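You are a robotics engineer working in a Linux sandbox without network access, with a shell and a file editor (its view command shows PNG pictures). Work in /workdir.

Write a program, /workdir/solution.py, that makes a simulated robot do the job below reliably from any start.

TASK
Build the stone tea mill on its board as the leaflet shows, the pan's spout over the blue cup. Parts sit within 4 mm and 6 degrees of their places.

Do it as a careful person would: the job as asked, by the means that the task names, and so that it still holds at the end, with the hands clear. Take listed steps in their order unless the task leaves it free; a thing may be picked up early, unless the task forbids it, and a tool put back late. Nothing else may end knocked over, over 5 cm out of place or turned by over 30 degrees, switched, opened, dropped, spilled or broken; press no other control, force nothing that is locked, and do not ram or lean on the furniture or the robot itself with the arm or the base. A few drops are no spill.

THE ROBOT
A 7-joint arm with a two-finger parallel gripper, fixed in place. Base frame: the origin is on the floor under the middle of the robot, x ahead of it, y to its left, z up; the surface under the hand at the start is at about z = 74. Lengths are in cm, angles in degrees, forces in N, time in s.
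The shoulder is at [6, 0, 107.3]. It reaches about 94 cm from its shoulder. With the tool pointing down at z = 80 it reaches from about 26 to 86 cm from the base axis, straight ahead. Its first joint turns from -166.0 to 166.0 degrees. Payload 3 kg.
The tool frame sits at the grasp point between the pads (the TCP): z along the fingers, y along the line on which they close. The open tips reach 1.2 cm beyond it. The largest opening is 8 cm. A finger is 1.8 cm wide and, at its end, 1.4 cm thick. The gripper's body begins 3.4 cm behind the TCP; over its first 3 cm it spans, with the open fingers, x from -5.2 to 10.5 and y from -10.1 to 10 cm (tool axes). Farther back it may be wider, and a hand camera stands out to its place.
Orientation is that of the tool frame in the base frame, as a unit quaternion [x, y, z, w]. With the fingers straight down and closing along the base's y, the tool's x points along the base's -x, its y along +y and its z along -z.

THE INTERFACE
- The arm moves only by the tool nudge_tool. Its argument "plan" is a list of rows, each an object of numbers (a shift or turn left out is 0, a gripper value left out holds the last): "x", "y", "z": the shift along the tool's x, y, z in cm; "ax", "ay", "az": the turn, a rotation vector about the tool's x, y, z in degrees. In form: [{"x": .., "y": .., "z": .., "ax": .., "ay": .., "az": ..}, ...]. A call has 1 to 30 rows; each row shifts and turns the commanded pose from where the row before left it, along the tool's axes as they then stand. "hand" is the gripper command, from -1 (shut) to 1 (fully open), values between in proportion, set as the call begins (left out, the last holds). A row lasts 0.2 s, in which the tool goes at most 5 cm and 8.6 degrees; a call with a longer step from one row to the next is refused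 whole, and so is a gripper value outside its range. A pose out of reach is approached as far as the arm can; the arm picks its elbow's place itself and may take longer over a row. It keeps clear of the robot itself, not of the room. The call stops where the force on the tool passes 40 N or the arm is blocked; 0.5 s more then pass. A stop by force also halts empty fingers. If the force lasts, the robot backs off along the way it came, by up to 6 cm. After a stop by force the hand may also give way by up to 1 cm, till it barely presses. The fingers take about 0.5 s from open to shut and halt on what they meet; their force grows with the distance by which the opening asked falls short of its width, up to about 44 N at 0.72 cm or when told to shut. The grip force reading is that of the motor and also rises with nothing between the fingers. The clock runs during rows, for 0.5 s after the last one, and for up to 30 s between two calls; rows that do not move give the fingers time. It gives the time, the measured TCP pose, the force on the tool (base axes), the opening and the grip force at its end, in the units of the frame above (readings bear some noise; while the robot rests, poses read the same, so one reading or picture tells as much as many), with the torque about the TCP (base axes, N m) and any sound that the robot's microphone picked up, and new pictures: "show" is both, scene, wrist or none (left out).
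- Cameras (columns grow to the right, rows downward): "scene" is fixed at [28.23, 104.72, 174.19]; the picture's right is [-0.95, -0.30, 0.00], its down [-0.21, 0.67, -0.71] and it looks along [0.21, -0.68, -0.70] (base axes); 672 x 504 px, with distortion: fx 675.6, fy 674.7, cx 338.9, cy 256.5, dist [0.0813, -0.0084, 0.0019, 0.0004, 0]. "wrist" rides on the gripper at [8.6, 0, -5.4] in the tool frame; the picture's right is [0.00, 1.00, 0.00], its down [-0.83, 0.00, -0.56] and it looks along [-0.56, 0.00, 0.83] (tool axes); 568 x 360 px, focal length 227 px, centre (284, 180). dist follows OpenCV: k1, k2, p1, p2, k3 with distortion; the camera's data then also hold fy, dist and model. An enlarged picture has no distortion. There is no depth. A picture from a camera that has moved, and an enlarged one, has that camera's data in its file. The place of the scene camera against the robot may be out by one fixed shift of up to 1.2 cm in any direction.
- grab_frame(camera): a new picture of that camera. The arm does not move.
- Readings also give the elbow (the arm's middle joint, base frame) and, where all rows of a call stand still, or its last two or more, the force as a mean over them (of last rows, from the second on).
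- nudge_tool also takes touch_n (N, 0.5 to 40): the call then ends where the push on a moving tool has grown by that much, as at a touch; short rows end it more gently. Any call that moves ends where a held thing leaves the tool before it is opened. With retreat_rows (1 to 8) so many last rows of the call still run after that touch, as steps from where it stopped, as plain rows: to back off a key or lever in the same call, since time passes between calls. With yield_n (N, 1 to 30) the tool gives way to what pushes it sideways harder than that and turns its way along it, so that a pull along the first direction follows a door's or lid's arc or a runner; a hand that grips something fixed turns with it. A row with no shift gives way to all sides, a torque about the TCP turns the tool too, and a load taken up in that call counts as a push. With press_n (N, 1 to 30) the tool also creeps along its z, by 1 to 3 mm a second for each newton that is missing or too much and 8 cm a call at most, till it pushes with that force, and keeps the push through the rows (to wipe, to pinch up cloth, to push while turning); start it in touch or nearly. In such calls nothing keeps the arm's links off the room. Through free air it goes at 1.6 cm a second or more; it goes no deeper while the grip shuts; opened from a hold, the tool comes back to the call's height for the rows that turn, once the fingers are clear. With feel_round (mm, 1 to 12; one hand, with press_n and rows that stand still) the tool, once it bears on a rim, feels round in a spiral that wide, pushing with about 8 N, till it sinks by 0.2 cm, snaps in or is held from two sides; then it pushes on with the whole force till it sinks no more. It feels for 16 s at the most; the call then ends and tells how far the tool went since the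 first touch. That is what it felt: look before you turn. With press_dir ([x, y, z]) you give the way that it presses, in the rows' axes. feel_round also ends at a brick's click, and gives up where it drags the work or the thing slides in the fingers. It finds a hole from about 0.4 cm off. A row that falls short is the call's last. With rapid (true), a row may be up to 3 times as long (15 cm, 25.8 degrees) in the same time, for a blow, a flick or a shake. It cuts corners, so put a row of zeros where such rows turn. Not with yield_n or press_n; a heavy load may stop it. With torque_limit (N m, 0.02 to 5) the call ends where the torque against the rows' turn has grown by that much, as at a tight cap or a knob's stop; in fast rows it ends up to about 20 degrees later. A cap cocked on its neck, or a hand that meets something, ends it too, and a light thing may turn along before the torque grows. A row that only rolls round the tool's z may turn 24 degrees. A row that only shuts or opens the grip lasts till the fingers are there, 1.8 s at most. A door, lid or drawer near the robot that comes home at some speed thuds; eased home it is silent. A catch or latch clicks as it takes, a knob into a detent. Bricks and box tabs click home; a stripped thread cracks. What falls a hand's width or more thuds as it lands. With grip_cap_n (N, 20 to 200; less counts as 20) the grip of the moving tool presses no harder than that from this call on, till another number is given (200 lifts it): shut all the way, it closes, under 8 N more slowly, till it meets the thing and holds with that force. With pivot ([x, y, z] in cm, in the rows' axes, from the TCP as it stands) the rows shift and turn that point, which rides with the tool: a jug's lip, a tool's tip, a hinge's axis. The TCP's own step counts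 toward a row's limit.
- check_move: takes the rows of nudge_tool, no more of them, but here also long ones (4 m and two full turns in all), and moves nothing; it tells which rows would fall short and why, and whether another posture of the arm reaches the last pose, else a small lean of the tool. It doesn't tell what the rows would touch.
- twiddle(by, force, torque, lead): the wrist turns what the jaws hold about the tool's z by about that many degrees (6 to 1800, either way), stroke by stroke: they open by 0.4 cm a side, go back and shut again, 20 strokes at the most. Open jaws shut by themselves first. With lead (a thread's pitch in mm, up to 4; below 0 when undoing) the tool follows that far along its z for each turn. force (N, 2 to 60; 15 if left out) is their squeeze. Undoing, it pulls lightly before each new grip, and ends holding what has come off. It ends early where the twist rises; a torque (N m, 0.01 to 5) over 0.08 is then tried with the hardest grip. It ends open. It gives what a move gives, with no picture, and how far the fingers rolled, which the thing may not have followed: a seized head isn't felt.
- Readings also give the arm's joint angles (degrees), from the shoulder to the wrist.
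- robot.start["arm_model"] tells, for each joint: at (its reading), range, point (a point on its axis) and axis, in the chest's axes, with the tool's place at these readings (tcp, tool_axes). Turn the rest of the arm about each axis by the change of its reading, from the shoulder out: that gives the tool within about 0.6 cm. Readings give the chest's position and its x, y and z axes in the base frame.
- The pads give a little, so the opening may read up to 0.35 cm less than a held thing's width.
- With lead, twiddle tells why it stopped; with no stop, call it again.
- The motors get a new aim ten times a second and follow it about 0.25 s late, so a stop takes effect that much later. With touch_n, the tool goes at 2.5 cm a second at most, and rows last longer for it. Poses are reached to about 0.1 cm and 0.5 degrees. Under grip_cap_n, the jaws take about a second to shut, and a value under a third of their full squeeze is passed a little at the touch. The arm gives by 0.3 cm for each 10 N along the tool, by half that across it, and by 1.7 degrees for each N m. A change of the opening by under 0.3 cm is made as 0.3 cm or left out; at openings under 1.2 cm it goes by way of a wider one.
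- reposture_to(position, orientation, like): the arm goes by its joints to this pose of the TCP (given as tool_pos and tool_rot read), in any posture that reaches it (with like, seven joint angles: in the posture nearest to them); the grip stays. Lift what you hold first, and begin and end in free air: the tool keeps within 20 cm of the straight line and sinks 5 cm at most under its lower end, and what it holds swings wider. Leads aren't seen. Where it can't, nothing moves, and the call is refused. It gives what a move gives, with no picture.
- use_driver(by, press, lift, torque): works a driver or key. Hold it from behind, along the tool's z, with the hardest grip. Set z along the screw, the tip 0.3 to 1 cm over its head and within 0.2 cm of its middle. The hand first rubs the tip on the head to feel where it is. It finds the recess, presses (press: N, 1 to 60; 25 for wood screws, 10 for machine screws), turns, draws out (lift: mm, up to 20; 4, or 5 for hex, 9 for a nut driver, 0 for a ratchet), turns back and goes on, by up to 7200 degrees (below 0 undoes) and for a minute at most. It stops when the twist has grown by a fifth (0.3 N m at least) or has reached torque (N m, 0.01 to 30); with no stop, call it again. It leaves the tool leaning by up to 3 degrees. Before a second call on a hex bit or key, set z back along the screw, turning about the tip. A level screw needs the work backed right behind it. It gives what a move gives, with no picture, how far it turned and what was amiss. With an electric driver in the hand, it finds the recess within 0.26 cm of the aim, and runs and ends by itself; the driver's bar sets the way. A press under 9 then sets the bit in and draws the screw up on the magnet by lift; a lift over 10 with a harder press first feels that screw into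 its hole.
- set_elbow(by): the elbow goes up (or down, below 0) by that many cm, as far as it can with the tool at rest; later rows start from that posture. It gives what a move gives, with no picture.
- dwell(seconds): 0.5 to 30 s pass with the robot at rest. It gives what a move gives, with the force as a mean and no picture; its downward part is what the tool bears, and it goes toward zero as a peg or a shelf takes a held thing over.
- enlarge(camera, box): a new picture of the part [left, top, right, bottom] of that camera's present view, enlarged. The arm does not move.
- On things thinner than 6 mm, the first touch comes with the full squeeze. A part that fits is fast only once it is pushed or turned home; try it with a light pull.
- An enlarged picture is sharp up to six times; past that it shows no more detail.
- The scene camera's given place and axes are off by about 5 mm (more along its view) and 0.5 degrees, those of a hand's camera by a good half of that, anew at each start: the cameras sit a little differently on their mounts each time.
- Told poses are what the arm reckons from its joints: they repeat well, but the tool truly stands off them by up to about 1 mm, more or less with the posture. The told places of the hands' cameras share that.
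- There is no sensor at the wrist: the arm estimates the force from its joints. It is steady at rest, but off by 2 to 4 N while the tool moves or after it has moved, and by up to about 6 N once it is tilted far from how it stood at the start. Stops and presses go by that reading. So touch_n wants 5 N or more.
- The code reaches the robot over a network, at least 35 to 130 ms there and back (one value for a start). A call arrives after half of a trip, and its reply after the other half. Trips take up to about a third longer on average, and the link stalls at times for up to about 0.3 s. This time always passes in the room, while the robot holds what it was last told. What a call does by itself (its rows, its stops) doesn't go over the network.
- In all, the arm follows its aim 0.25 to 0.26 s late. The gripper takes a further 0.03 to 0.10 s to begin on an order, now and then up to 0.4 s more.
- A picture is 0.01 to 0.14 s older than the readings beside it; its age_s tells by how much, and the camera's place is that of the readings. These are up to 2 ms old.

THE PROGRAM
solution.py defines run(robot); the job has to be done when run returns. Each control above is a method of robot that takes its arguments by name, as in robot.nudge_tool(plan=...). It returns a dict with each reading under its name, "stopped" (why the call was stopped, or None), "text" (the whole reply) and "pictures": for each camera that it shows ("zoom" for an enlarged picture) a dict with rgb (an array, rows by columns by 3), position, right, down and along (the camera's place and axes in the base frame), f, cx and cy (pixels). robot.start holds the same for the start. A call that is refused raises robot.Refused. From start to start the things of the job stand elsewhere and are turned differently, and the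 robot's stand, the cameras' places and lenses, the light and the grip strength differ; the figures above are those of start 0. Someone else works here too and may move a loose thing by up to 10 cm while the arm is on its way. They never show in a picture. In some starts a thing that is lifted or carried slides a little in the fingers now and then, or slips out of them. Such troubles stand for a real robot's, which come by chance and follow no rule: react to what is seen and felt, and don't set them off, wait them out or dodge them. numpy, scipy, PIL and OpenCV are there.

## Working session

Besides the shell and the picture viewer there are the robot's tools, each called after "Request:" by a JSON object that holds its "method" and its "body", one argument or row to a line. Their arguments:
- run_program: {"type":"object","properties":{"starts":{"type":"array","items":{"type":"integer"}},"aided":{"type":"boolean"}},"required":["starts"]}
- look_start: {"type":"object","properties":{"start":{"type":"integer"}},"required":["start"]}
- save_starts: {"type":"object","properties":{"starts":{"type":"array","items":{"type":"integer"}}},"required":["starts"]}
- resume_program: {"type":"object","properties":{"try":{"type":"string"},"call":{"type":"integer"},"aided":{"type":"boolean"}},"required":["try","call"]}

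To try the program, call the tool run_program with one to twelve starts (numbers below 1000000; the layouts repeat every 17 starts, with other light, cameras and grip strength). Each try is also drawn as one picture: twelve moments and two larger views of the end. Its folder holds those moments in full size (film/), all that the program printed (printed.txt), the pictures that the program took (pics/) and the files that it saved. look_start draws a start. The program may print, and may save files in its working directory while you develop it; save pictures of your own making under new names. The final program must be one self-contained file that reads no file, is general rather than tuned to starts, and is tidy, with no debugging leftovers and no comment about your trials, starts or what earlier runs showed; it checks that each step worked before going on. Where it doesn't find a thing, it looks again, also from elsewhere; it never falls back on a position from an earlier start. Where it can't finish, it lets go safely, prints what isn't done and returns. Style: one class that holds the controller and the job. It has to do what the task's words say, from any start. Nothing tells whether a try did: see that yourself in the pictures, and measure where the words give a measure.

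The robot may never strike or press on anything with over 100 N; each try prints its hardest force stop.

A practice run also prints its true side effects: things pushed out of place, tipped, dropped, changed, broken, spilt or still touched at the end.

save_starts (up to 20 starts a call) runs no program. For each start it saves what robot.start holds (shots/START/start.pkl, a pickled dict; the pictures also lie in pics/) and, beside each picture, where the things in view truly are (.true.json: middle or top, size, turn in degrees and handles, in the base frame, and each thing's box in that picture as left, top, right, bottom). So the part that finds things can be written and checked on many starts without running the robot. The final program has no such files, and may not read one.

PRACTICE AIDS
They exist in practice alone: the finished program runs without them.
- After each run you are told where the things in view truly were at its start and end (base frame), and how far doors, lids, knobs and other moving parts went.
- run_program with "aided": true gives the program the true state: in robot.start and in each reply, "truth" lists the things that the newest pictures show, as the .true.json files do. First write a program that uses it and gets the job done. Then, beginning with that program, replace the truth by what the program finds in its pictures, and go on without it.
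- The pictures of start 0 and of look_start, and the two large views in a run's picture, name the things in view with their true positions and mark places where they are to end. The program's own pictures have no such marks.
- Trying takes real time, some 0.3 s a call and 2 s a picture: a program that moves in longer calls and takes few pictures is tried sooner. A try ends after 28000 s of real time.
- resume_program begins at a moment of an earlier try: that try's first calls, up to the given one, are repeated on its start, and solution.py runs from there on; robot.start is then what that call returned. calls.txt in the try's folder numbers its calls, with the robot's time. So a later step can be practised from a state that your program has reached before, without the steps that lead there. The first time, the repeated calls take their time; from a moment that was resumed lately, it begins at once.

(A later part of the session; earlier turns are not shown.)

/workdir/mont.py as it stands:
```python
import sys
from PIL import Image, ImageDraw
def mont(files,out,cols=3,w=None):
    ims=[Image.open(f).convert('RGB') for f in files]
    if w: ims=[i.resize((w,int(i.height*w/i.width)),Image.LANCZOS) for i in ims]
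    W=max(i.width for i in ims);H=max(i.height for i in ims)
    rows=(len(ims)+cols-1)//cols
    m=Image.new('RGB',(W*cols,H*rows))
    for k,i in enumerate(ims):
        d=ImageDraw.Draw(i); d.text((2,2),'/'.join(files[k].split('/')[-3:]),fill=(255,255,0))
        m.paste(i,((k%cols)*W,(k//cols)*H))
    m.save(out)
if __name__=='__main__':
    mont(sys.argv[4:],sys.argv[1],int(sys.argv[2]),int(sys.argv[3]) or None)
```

View /workdir/m.png

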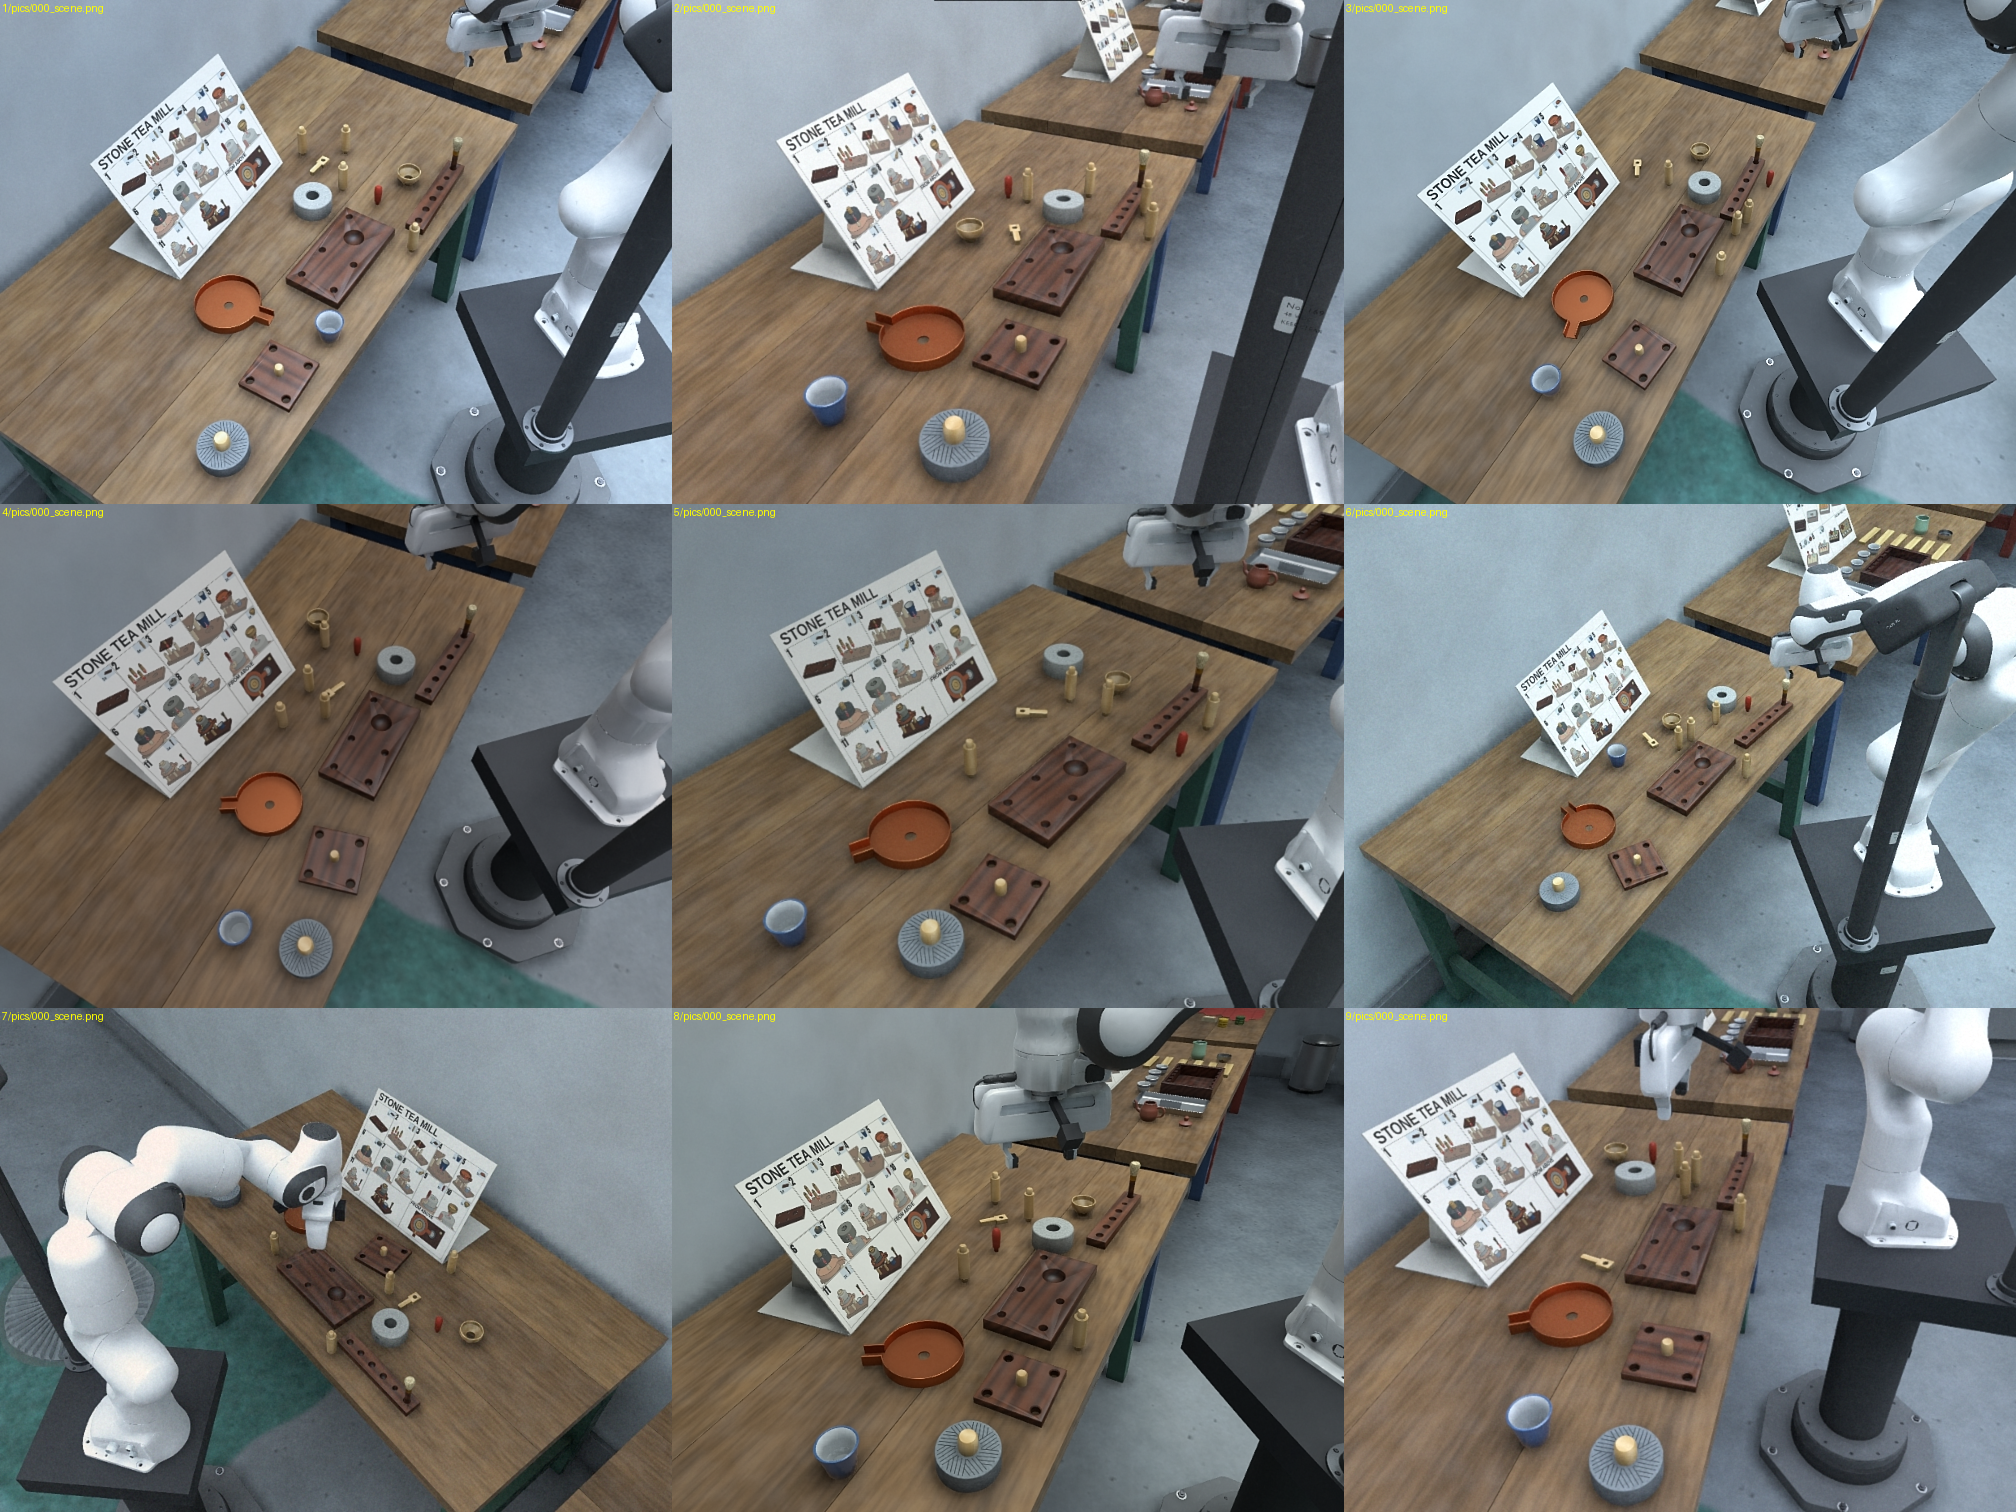

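View /workdir/m2.png

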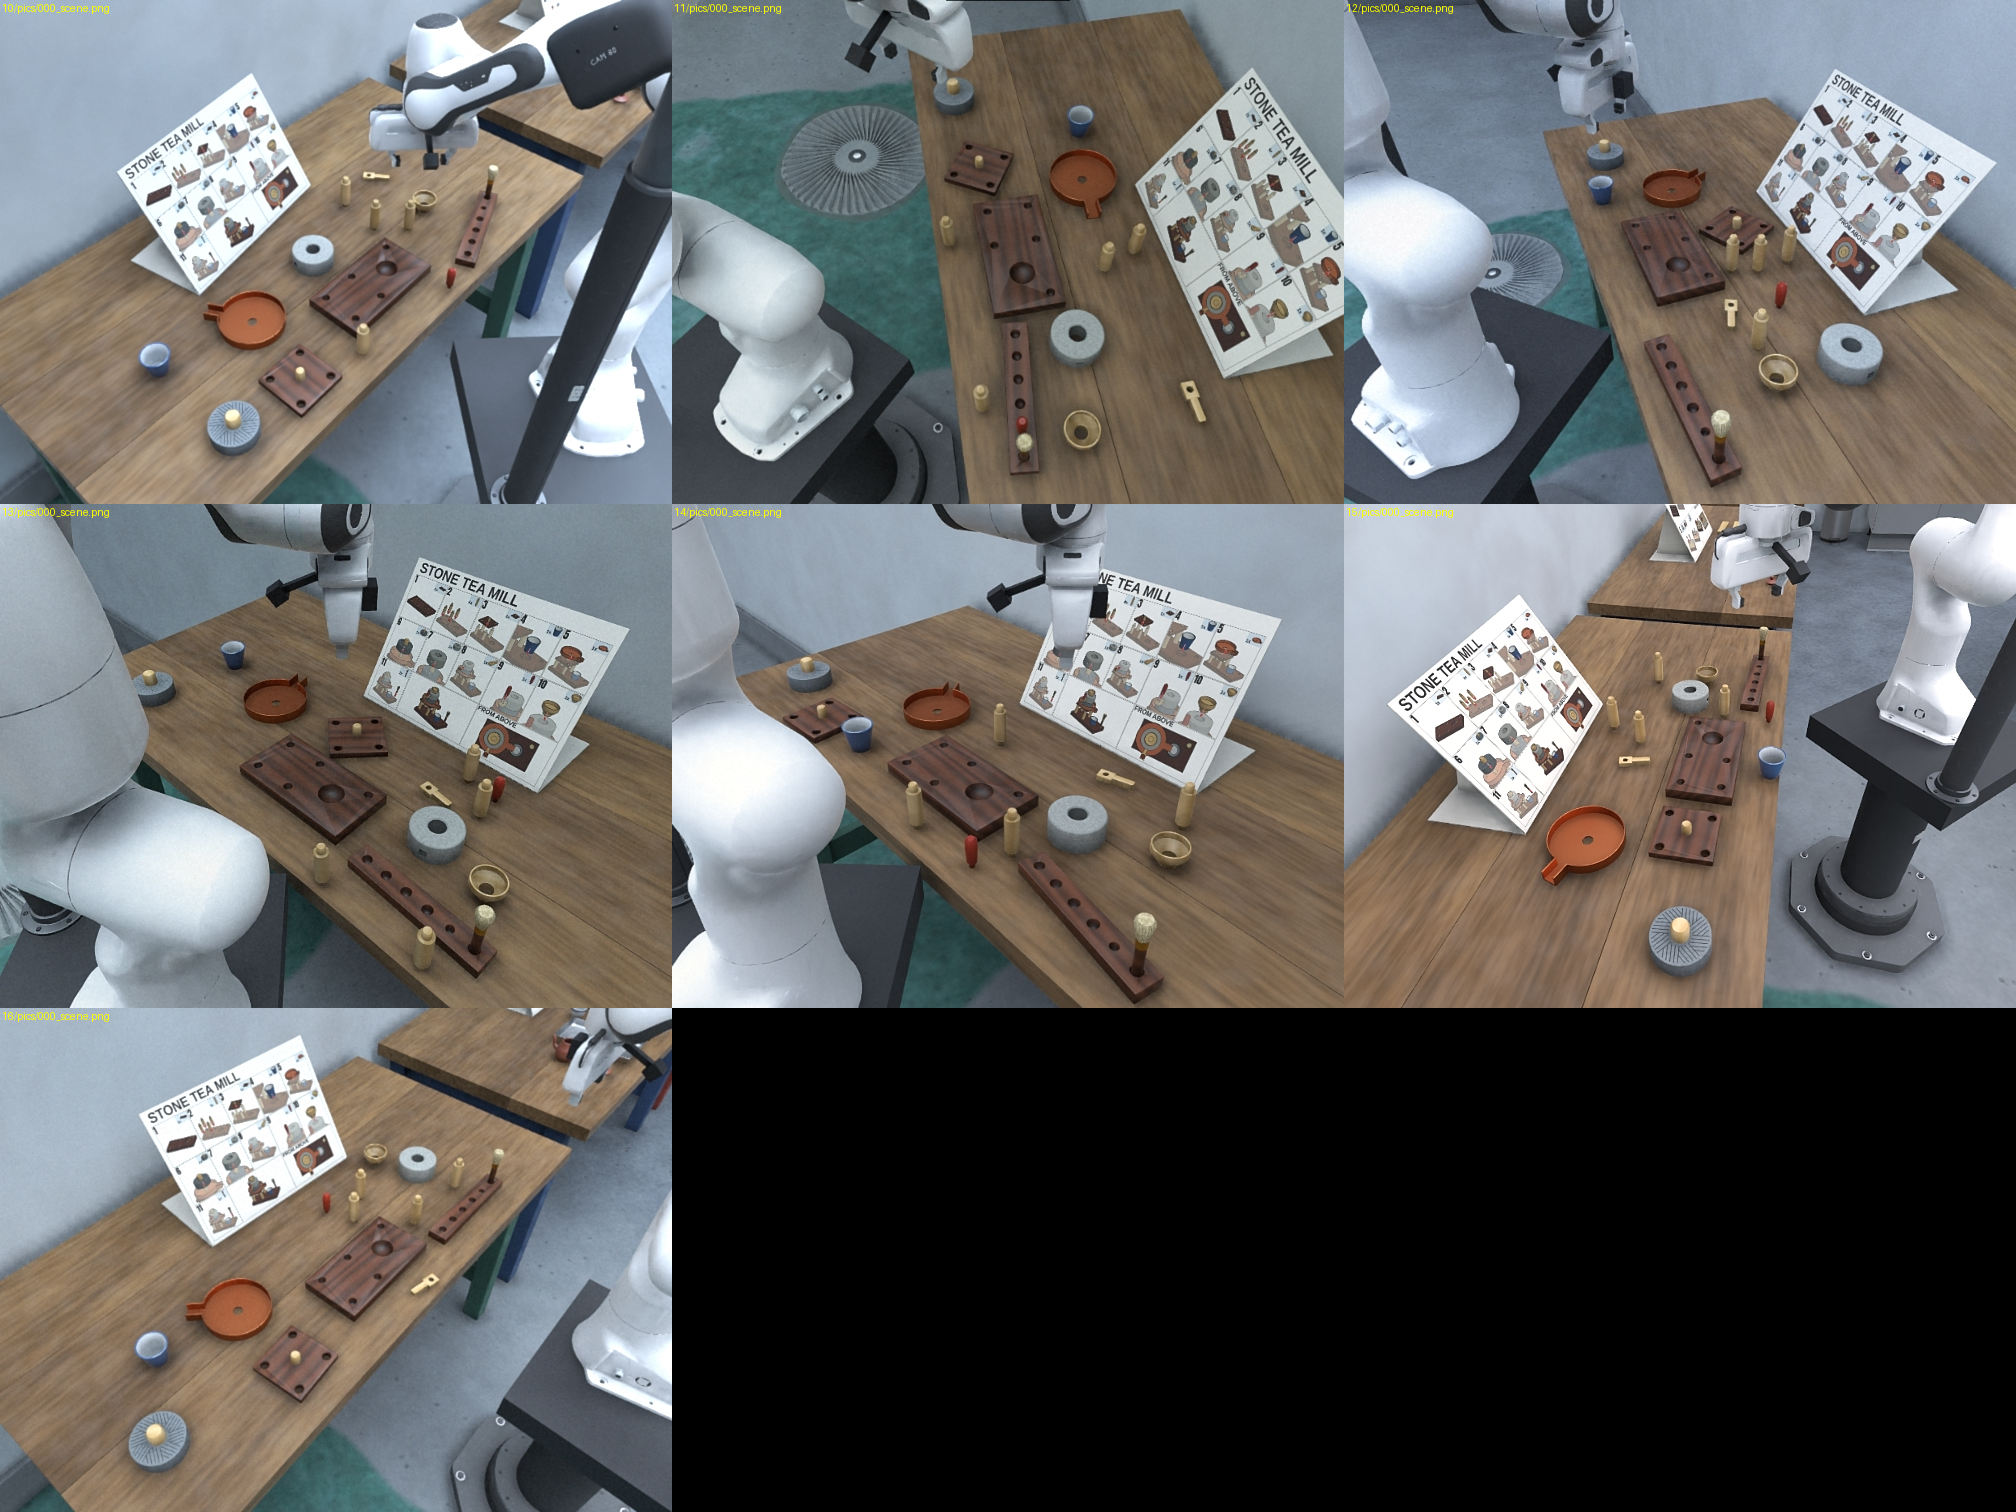

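```bash
cd /workdir; python3 - <<'E'
import json,pickle,collections
d=collections.defaultdict(set)
for s in range(17):
    st=pickle.load(open(f'shots/{s}/start.pkl','rb'))
    for c in ('scene','wrist'):
        for x in json.load(open(f'shots/{s}/pics/000_{c}.true.json'))['things']:
            d[x['name']].add((tuple(x['size']),tuple(x['foot_top_z']),x['tilt'],tuple(k for k in x if k not in('name','centre','size','yaw','tilt','foot_top_z','box'))))
    w=st['pictures']['wrist']
    print(s,st['tool_rot'],st['joint angles'],round(w['f'],1),w['rgb'].shape,{k:w[k] for k in w if k not in('rgb','position','right','down','along','f')}, round(st['pictures']['scene']['f']))
for k in d: print(k,d[k])
E
python3 mont.py m.png 3 0 shots/{1,2,3,7,8,9,11,12,13}/pics/000_wrist.png
```

```text
0 [0.0, 1.0, 0.0, 0.0] [-4.6, -22.1, -19.8, 139.0, -8.3, 62.2, -19.1] 226.8 (360, 568, 3) {'cx': 284.0, 'cy': 180.0, 'age_s': 0.047} 676
1 [0.0, 1.0, 0.0, 0.0] [6.3, -7.9, 0.2, 133.1, 0.0, 54.9, 6.5] 226.8 (360, 568, 3) {'cx': 284.0, 'cy': 180.0, 'age_s': 0.046} 666
2 [0.0, 1.0, 0.0, 0.0] [45.1, -21.6, 1.0, 139.8, 0.4, 61.7, 45.8] 226.8 (360, 568, 3) {'cx': 284.0, 'cy': 180.0, 'age_s': 0.019} 569
3 [0.0, 1.0, 0.0, 0.0] [-2.7, -15.5, -1.2, 134.7, -0.4, 60.7, -3.7] 226.8 (360, 568, 3) {'cx': 284.0, 'cy': 180.0, 'age_s': 0.022} 446
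4 [0.001, 1.0, 0.0, 0.0] [31.7, -19.6, 0.3, 145.5, 0.1, 54.0, 32.0] 226.8 (360, 568, 3) {'cx': 284.0, 'cy': 180.0, 'age_s': 0.137} 475
5 [0.0, 1.0, 0.0, 0.0] [22.2, -14.2, 0.4, 139.7, 0.1, 54.6, 22.5] 226.8 (360, 568, 3) {'cx': 284.0, 'cy': 180.0, 'age_s': 0.027} 627
6 [0.0, 1.0, 0.0, 0.0] [20.1, -26.7, 0.0, 151.9, 0.0, 54.8, 20.1] 226.8 (360, 568, 3) {'cx': 284.0, 'cy': 180.0, 'age_s': 0.036} 676
7 [0.0, 1.0, 0.0, 0.0] [52.1, 1.2, 0.1, 129.8, 0.0, 48.9, 52.3] 226.8 (360, 568, 3) {'cx': 284.0, 'cy': 180.0, 'age_s': 0.072} 676
8 [0.001, 1.0, 0.0, 0.0] [63.5, -4.7, 1.6, 126.8, 0.1, 57.9, 65.0] 226.8 (360, 568, 3) {'cx': 284.0, 'cy': 180.0, 'age_s': 0.024} 542
9 [-0.001, 1.0, 0.0, 0.0] [34.1, -18.9, 1.9, 139.9, 0.7, 59.1, 35.4] 226.8 (360, 568, 3) {'cx': 284.0, 'cy': 180.0, 'age_s': 0.046} 558
10 [0.0, 1.0, 0.0, 0.0] [38.2, -13.9, 0.2, 144.6, 0.1, 49.3, 38.3] 226.8 (360, 568, 3) {'cx': 284.0, 'cy': 180.0, 'age_s': 0.05} 676
11 [0.0, 1.0, 0.0, -0.001] [4.1, -28.3, 0.6, 144.3, 0.3, 64.1, 4.5] 226.8 (360, 568, 3) {'cx': 284.0, 'cy': 180.0, 'age_s': 0.051} 564
12 [-0.001, 1.0, -0.001, 0.0] [82.7, -1.7, 12.8, 134.7, 0.6, 47.1, 95.1] 226.8 (360, 568, 3) {'cx': 284.0, 'cy': 180.0, 'age_s': 0.092} 510
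13 [0.0, 1.0, 0.0, 0.0] [65.5, -4.2, 1.7, 131.9, 0.1, 52.4, 67.1] 226.8 (360, 568, 3) {'cx': 284.0, 'cy': 180.0, 'age_s': 0.033} 540
14 [0.001, 1.0, 0.0, 0.001] [52.1, -4.8, 0.2, 133.5, 0.0, 51.3, 52.4] 226.8 (360, 568, 3) {'cx': 284.0, 'cy': 180.0, 'age_s': 0.053} 603
15 [0.0, 1.0, 0.0, -0.001] [65.8, -25.0, 1.2, 147.7, 0.7, 57.4, 66.5] 226.8 (360, 568, 3) {'cx': 284.0, 'cy': 180.0, 'age_s': 0.046} 474
16 [0.0, 1.0, 0.001, 0.0] [8.1, -38.9, -48.4, 147.6, -31.3, 64.2, -18.3] 226.8 (360, 568, 3) {'cx': 284.0, 'cy': 180.0, 'age_s': 0.036} 548
mill leg {((2.3, 2.3, 8.6), (74.0, 82.6), 0, ())}
powder cup {((5.6, 5.5, 5.1), (74.0, 79.1), 0, ())}
mill seat {((11.2, 11.2, 3.6), (74.0, 77.6), 0, ())}
copper pan {((16.6, 13.6, 2.2), (74.0, 76.2), 0, ())}
bed stone {((9.0, 9.0, 5.7), (74.0, 79.7), 0, ())}
runner stone {((9.0, 9.0, 4.2), (74.0, 78.2), 0, ())}
crank arm {((6.5, 2.2, 1.2), (74.0, 75.2), 0, ())}
crank handle {((1.9, 1.9, 5.6), (74.0, 79.6), 0, ()), ((1.9, 1.9, 5.6), (74.8, 80.4), 0, ())}
hopper {((5.6, 5.6, 3.6), (74.0, 77.6), 0, ())}
mill brush {((2.4, 2.4, 10.3), (74.6, 84.9), 0, ())}
peg rack {((24.4, 4.4, 2.0), (74.0, 76.0), 0, ())}
mill board {((24.5, 13.0, 2.4), (74.0, 76.4), 0, ())}
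leaflet {((42.0, 19.3, 26.5), (74.0, 100.5), 0, ())}
```

Request:
{"method": "look_start", "body": {
  "start": 13
}}

```text
time: 0.0
tool_pos: [25.47, 46.19, 101.79]
tool_rot: [0.0, 1.0, 0.0, 0.0]
wrist_force: [0.0, 0.0, 0.0]
torque: [0.0, 0.0, 0.0]
grip_width: 8.0
finger_force: 0.1
joint angles: [65.5, -4.2, 1.7, 131.9, 0.1, 52.4, 67.1]
elbow: [8.21, 5.49, 139.39]
chest position: [-0.02, 0.03, 107.29]
chest axes: [[1.0, -0.0002, 0.0], [0.0002, 1.0, 0.0], [0.0, 0.0, 1.0]]
pictures: runs/003_start13/pics/000_scene.png, runs/003_start13/pics/000_wrist.png
```

View /workdir/m.png

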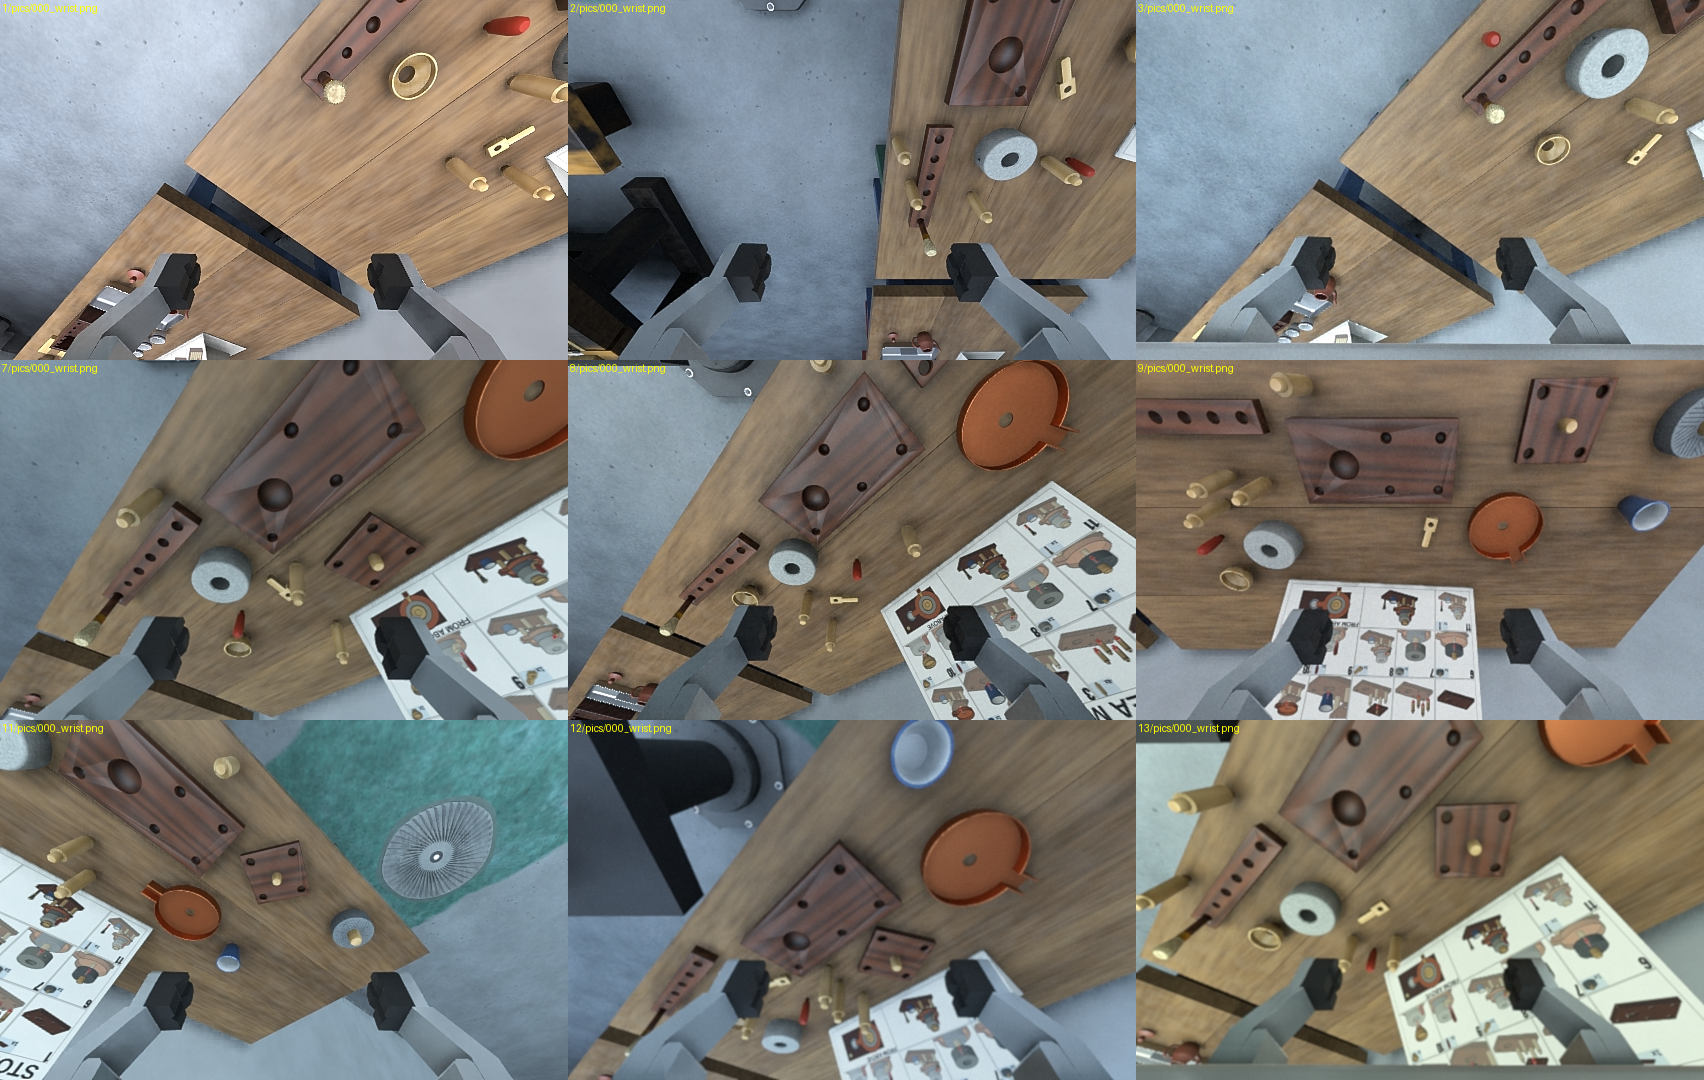

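View /workdir/runs/003_start13/pics/000_scene.png

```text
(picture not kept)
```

```bash
cd /workdir; cat > solution.py <<'E'
def run(robot):
    for b in ([360,45,640,300],[380,50,500,160],[440,80,560,190],[510,110,630,220],[360,110,480,220],[420,150,540,250],[480,160,600,290],[465,205,545,280],[400,175,460,235],[440,150,500,200],[480,160,560,220],[540,180,590,230],[400,290,480,370],[410,265,470,320],[455,390,515,460],[460,355,520,405],[470,235,520,320]):
        r=robot.enlarge(camera='scene',box=b)
    import os,sys
    print(os.getcwd(),sys.version, os.cpu_count())
    print([m for m in dir(robot) if not m.startswith('_')])
E
```

```text
(no output)
```

Request:
{"method": "run_program", "body": {
  "starts": [13],
  "aided": true
}}

```text
start 13: the program ran to its end; ended at 2 s after 17 calls; force stops 0; side effects: none; picture: runs/004_start13/film.png
truly, at the start (base frame, cm): mill leg middle [48.5, 41.3, 78.3], turned -132.0 degrees; mill leg middle [35.1, 6.5, 78.3], turned -115.0 degrees; mill leg middle [21.9, 20.0, 78.3], turned 42.0 degrees; mill leg middle [48.5, 32.6, 78.3], turned -97.0 degrees; powder cup middle [1.5, 81.9, 76.5], turned 35.0 degrees; mill seat middle [28.9, 53.9, 75.8], turned -178.0 degrees; copper pan middle [12.8, 67.4, 75.1], turned 56.0 degrees; bed stone middle [-14.7, 70.3, 76.9], turned -29.0 degrees; runner stone middle [40.2, 27.2, 76.1], turned -126.0 degrees; crank arm middle [42.1, 37.2, 74.6], turned 126.0 degrees; crank handle middle [52.2, 36.3, 76.8], turned 63.0 degrees; hopper middle [46.2, 17.3, 75.8], turned -24.0 degrees; mill brush middle [42.1, 7.6, 79.7], turned -49.0 degrees; mill board middle [20.0, 40.1, 75.2], turned -45.0 degrees; leaflet middle [52.5, 59.5, 87.3], turned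 -47.0 degrees; peg rack middle [35.5, 15.1, 75.0], turned -49.0 degrees
truly, at the end (base frame, cm): mill leg middle [48.5, 41.3, 78.3], turned -132.0 degrees; mill leg middle [35.1, 6.5, 78.3], turned -115.0 degrees; mill leg middle [21.9, 20.0, 78.3], turned 42.0 degrees; mill leg middle [48.5, 32.6, 78.3], turned -97.0 degrees; powder cup middle [1.5, 81.9, 76.5], turned 35.0 degrees; mill seat middle [28.9, 53.9, 75.8], turned -178.0 degrees; copper pan middle [12.8, 67.4, 75.1], turned 56.0 degrees; bed stone middle [-14.7, 70.3, 76.9], turned -29.0 degrees; runner stone middle [40.2, 27.2, 76.1], turned -126.0 degrees; crank arm middle [42.1, 37.2, 74.6], turned 126.0 degrees; crank handle middle [52.2, 36.3, 76.8], turned 63.0 degrees; hopper middle [46.2, 17.3, 75.8], turned -24.0 degrees; mill brush middle [42.1, 7.6, 79.7], turned -49.0 degrees; mill board middle [20.0, 40.1, 75.2], turned -45.0 degrees; leaflet middle [52.5, 59.5, 87.3], turned -47.0 degrees; peg rack middle [35.5, 15.1, 75.0], turned -49.0 degrees
/workdir/runs/004_start13 3.13.15 (main, Aug  5 2026, 12:25:43) [GCC 15.3.0] 2
['Refused', 'start']
```

```bash
cd /workdir; P=runs/004_start13/pics; python3 mont.py m.png 3 0 $P/00[1-9]_zoom.png; python3 mont.py m2.png 3 0 $P/01[0-7]_zoom.png; cat $P/013_zoom.json
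```

```text
{"position": [23.28, -29.48, 144.16], "right": [0.9997, -0.026, 0.0], "down": [-0.0174, -0.6688, -0.7433], "along": [0.0193, 0.743, -0.669], "f": 3427.5, "cx": -301.3, "cy": -211.0, "age_s": 0.07}
```

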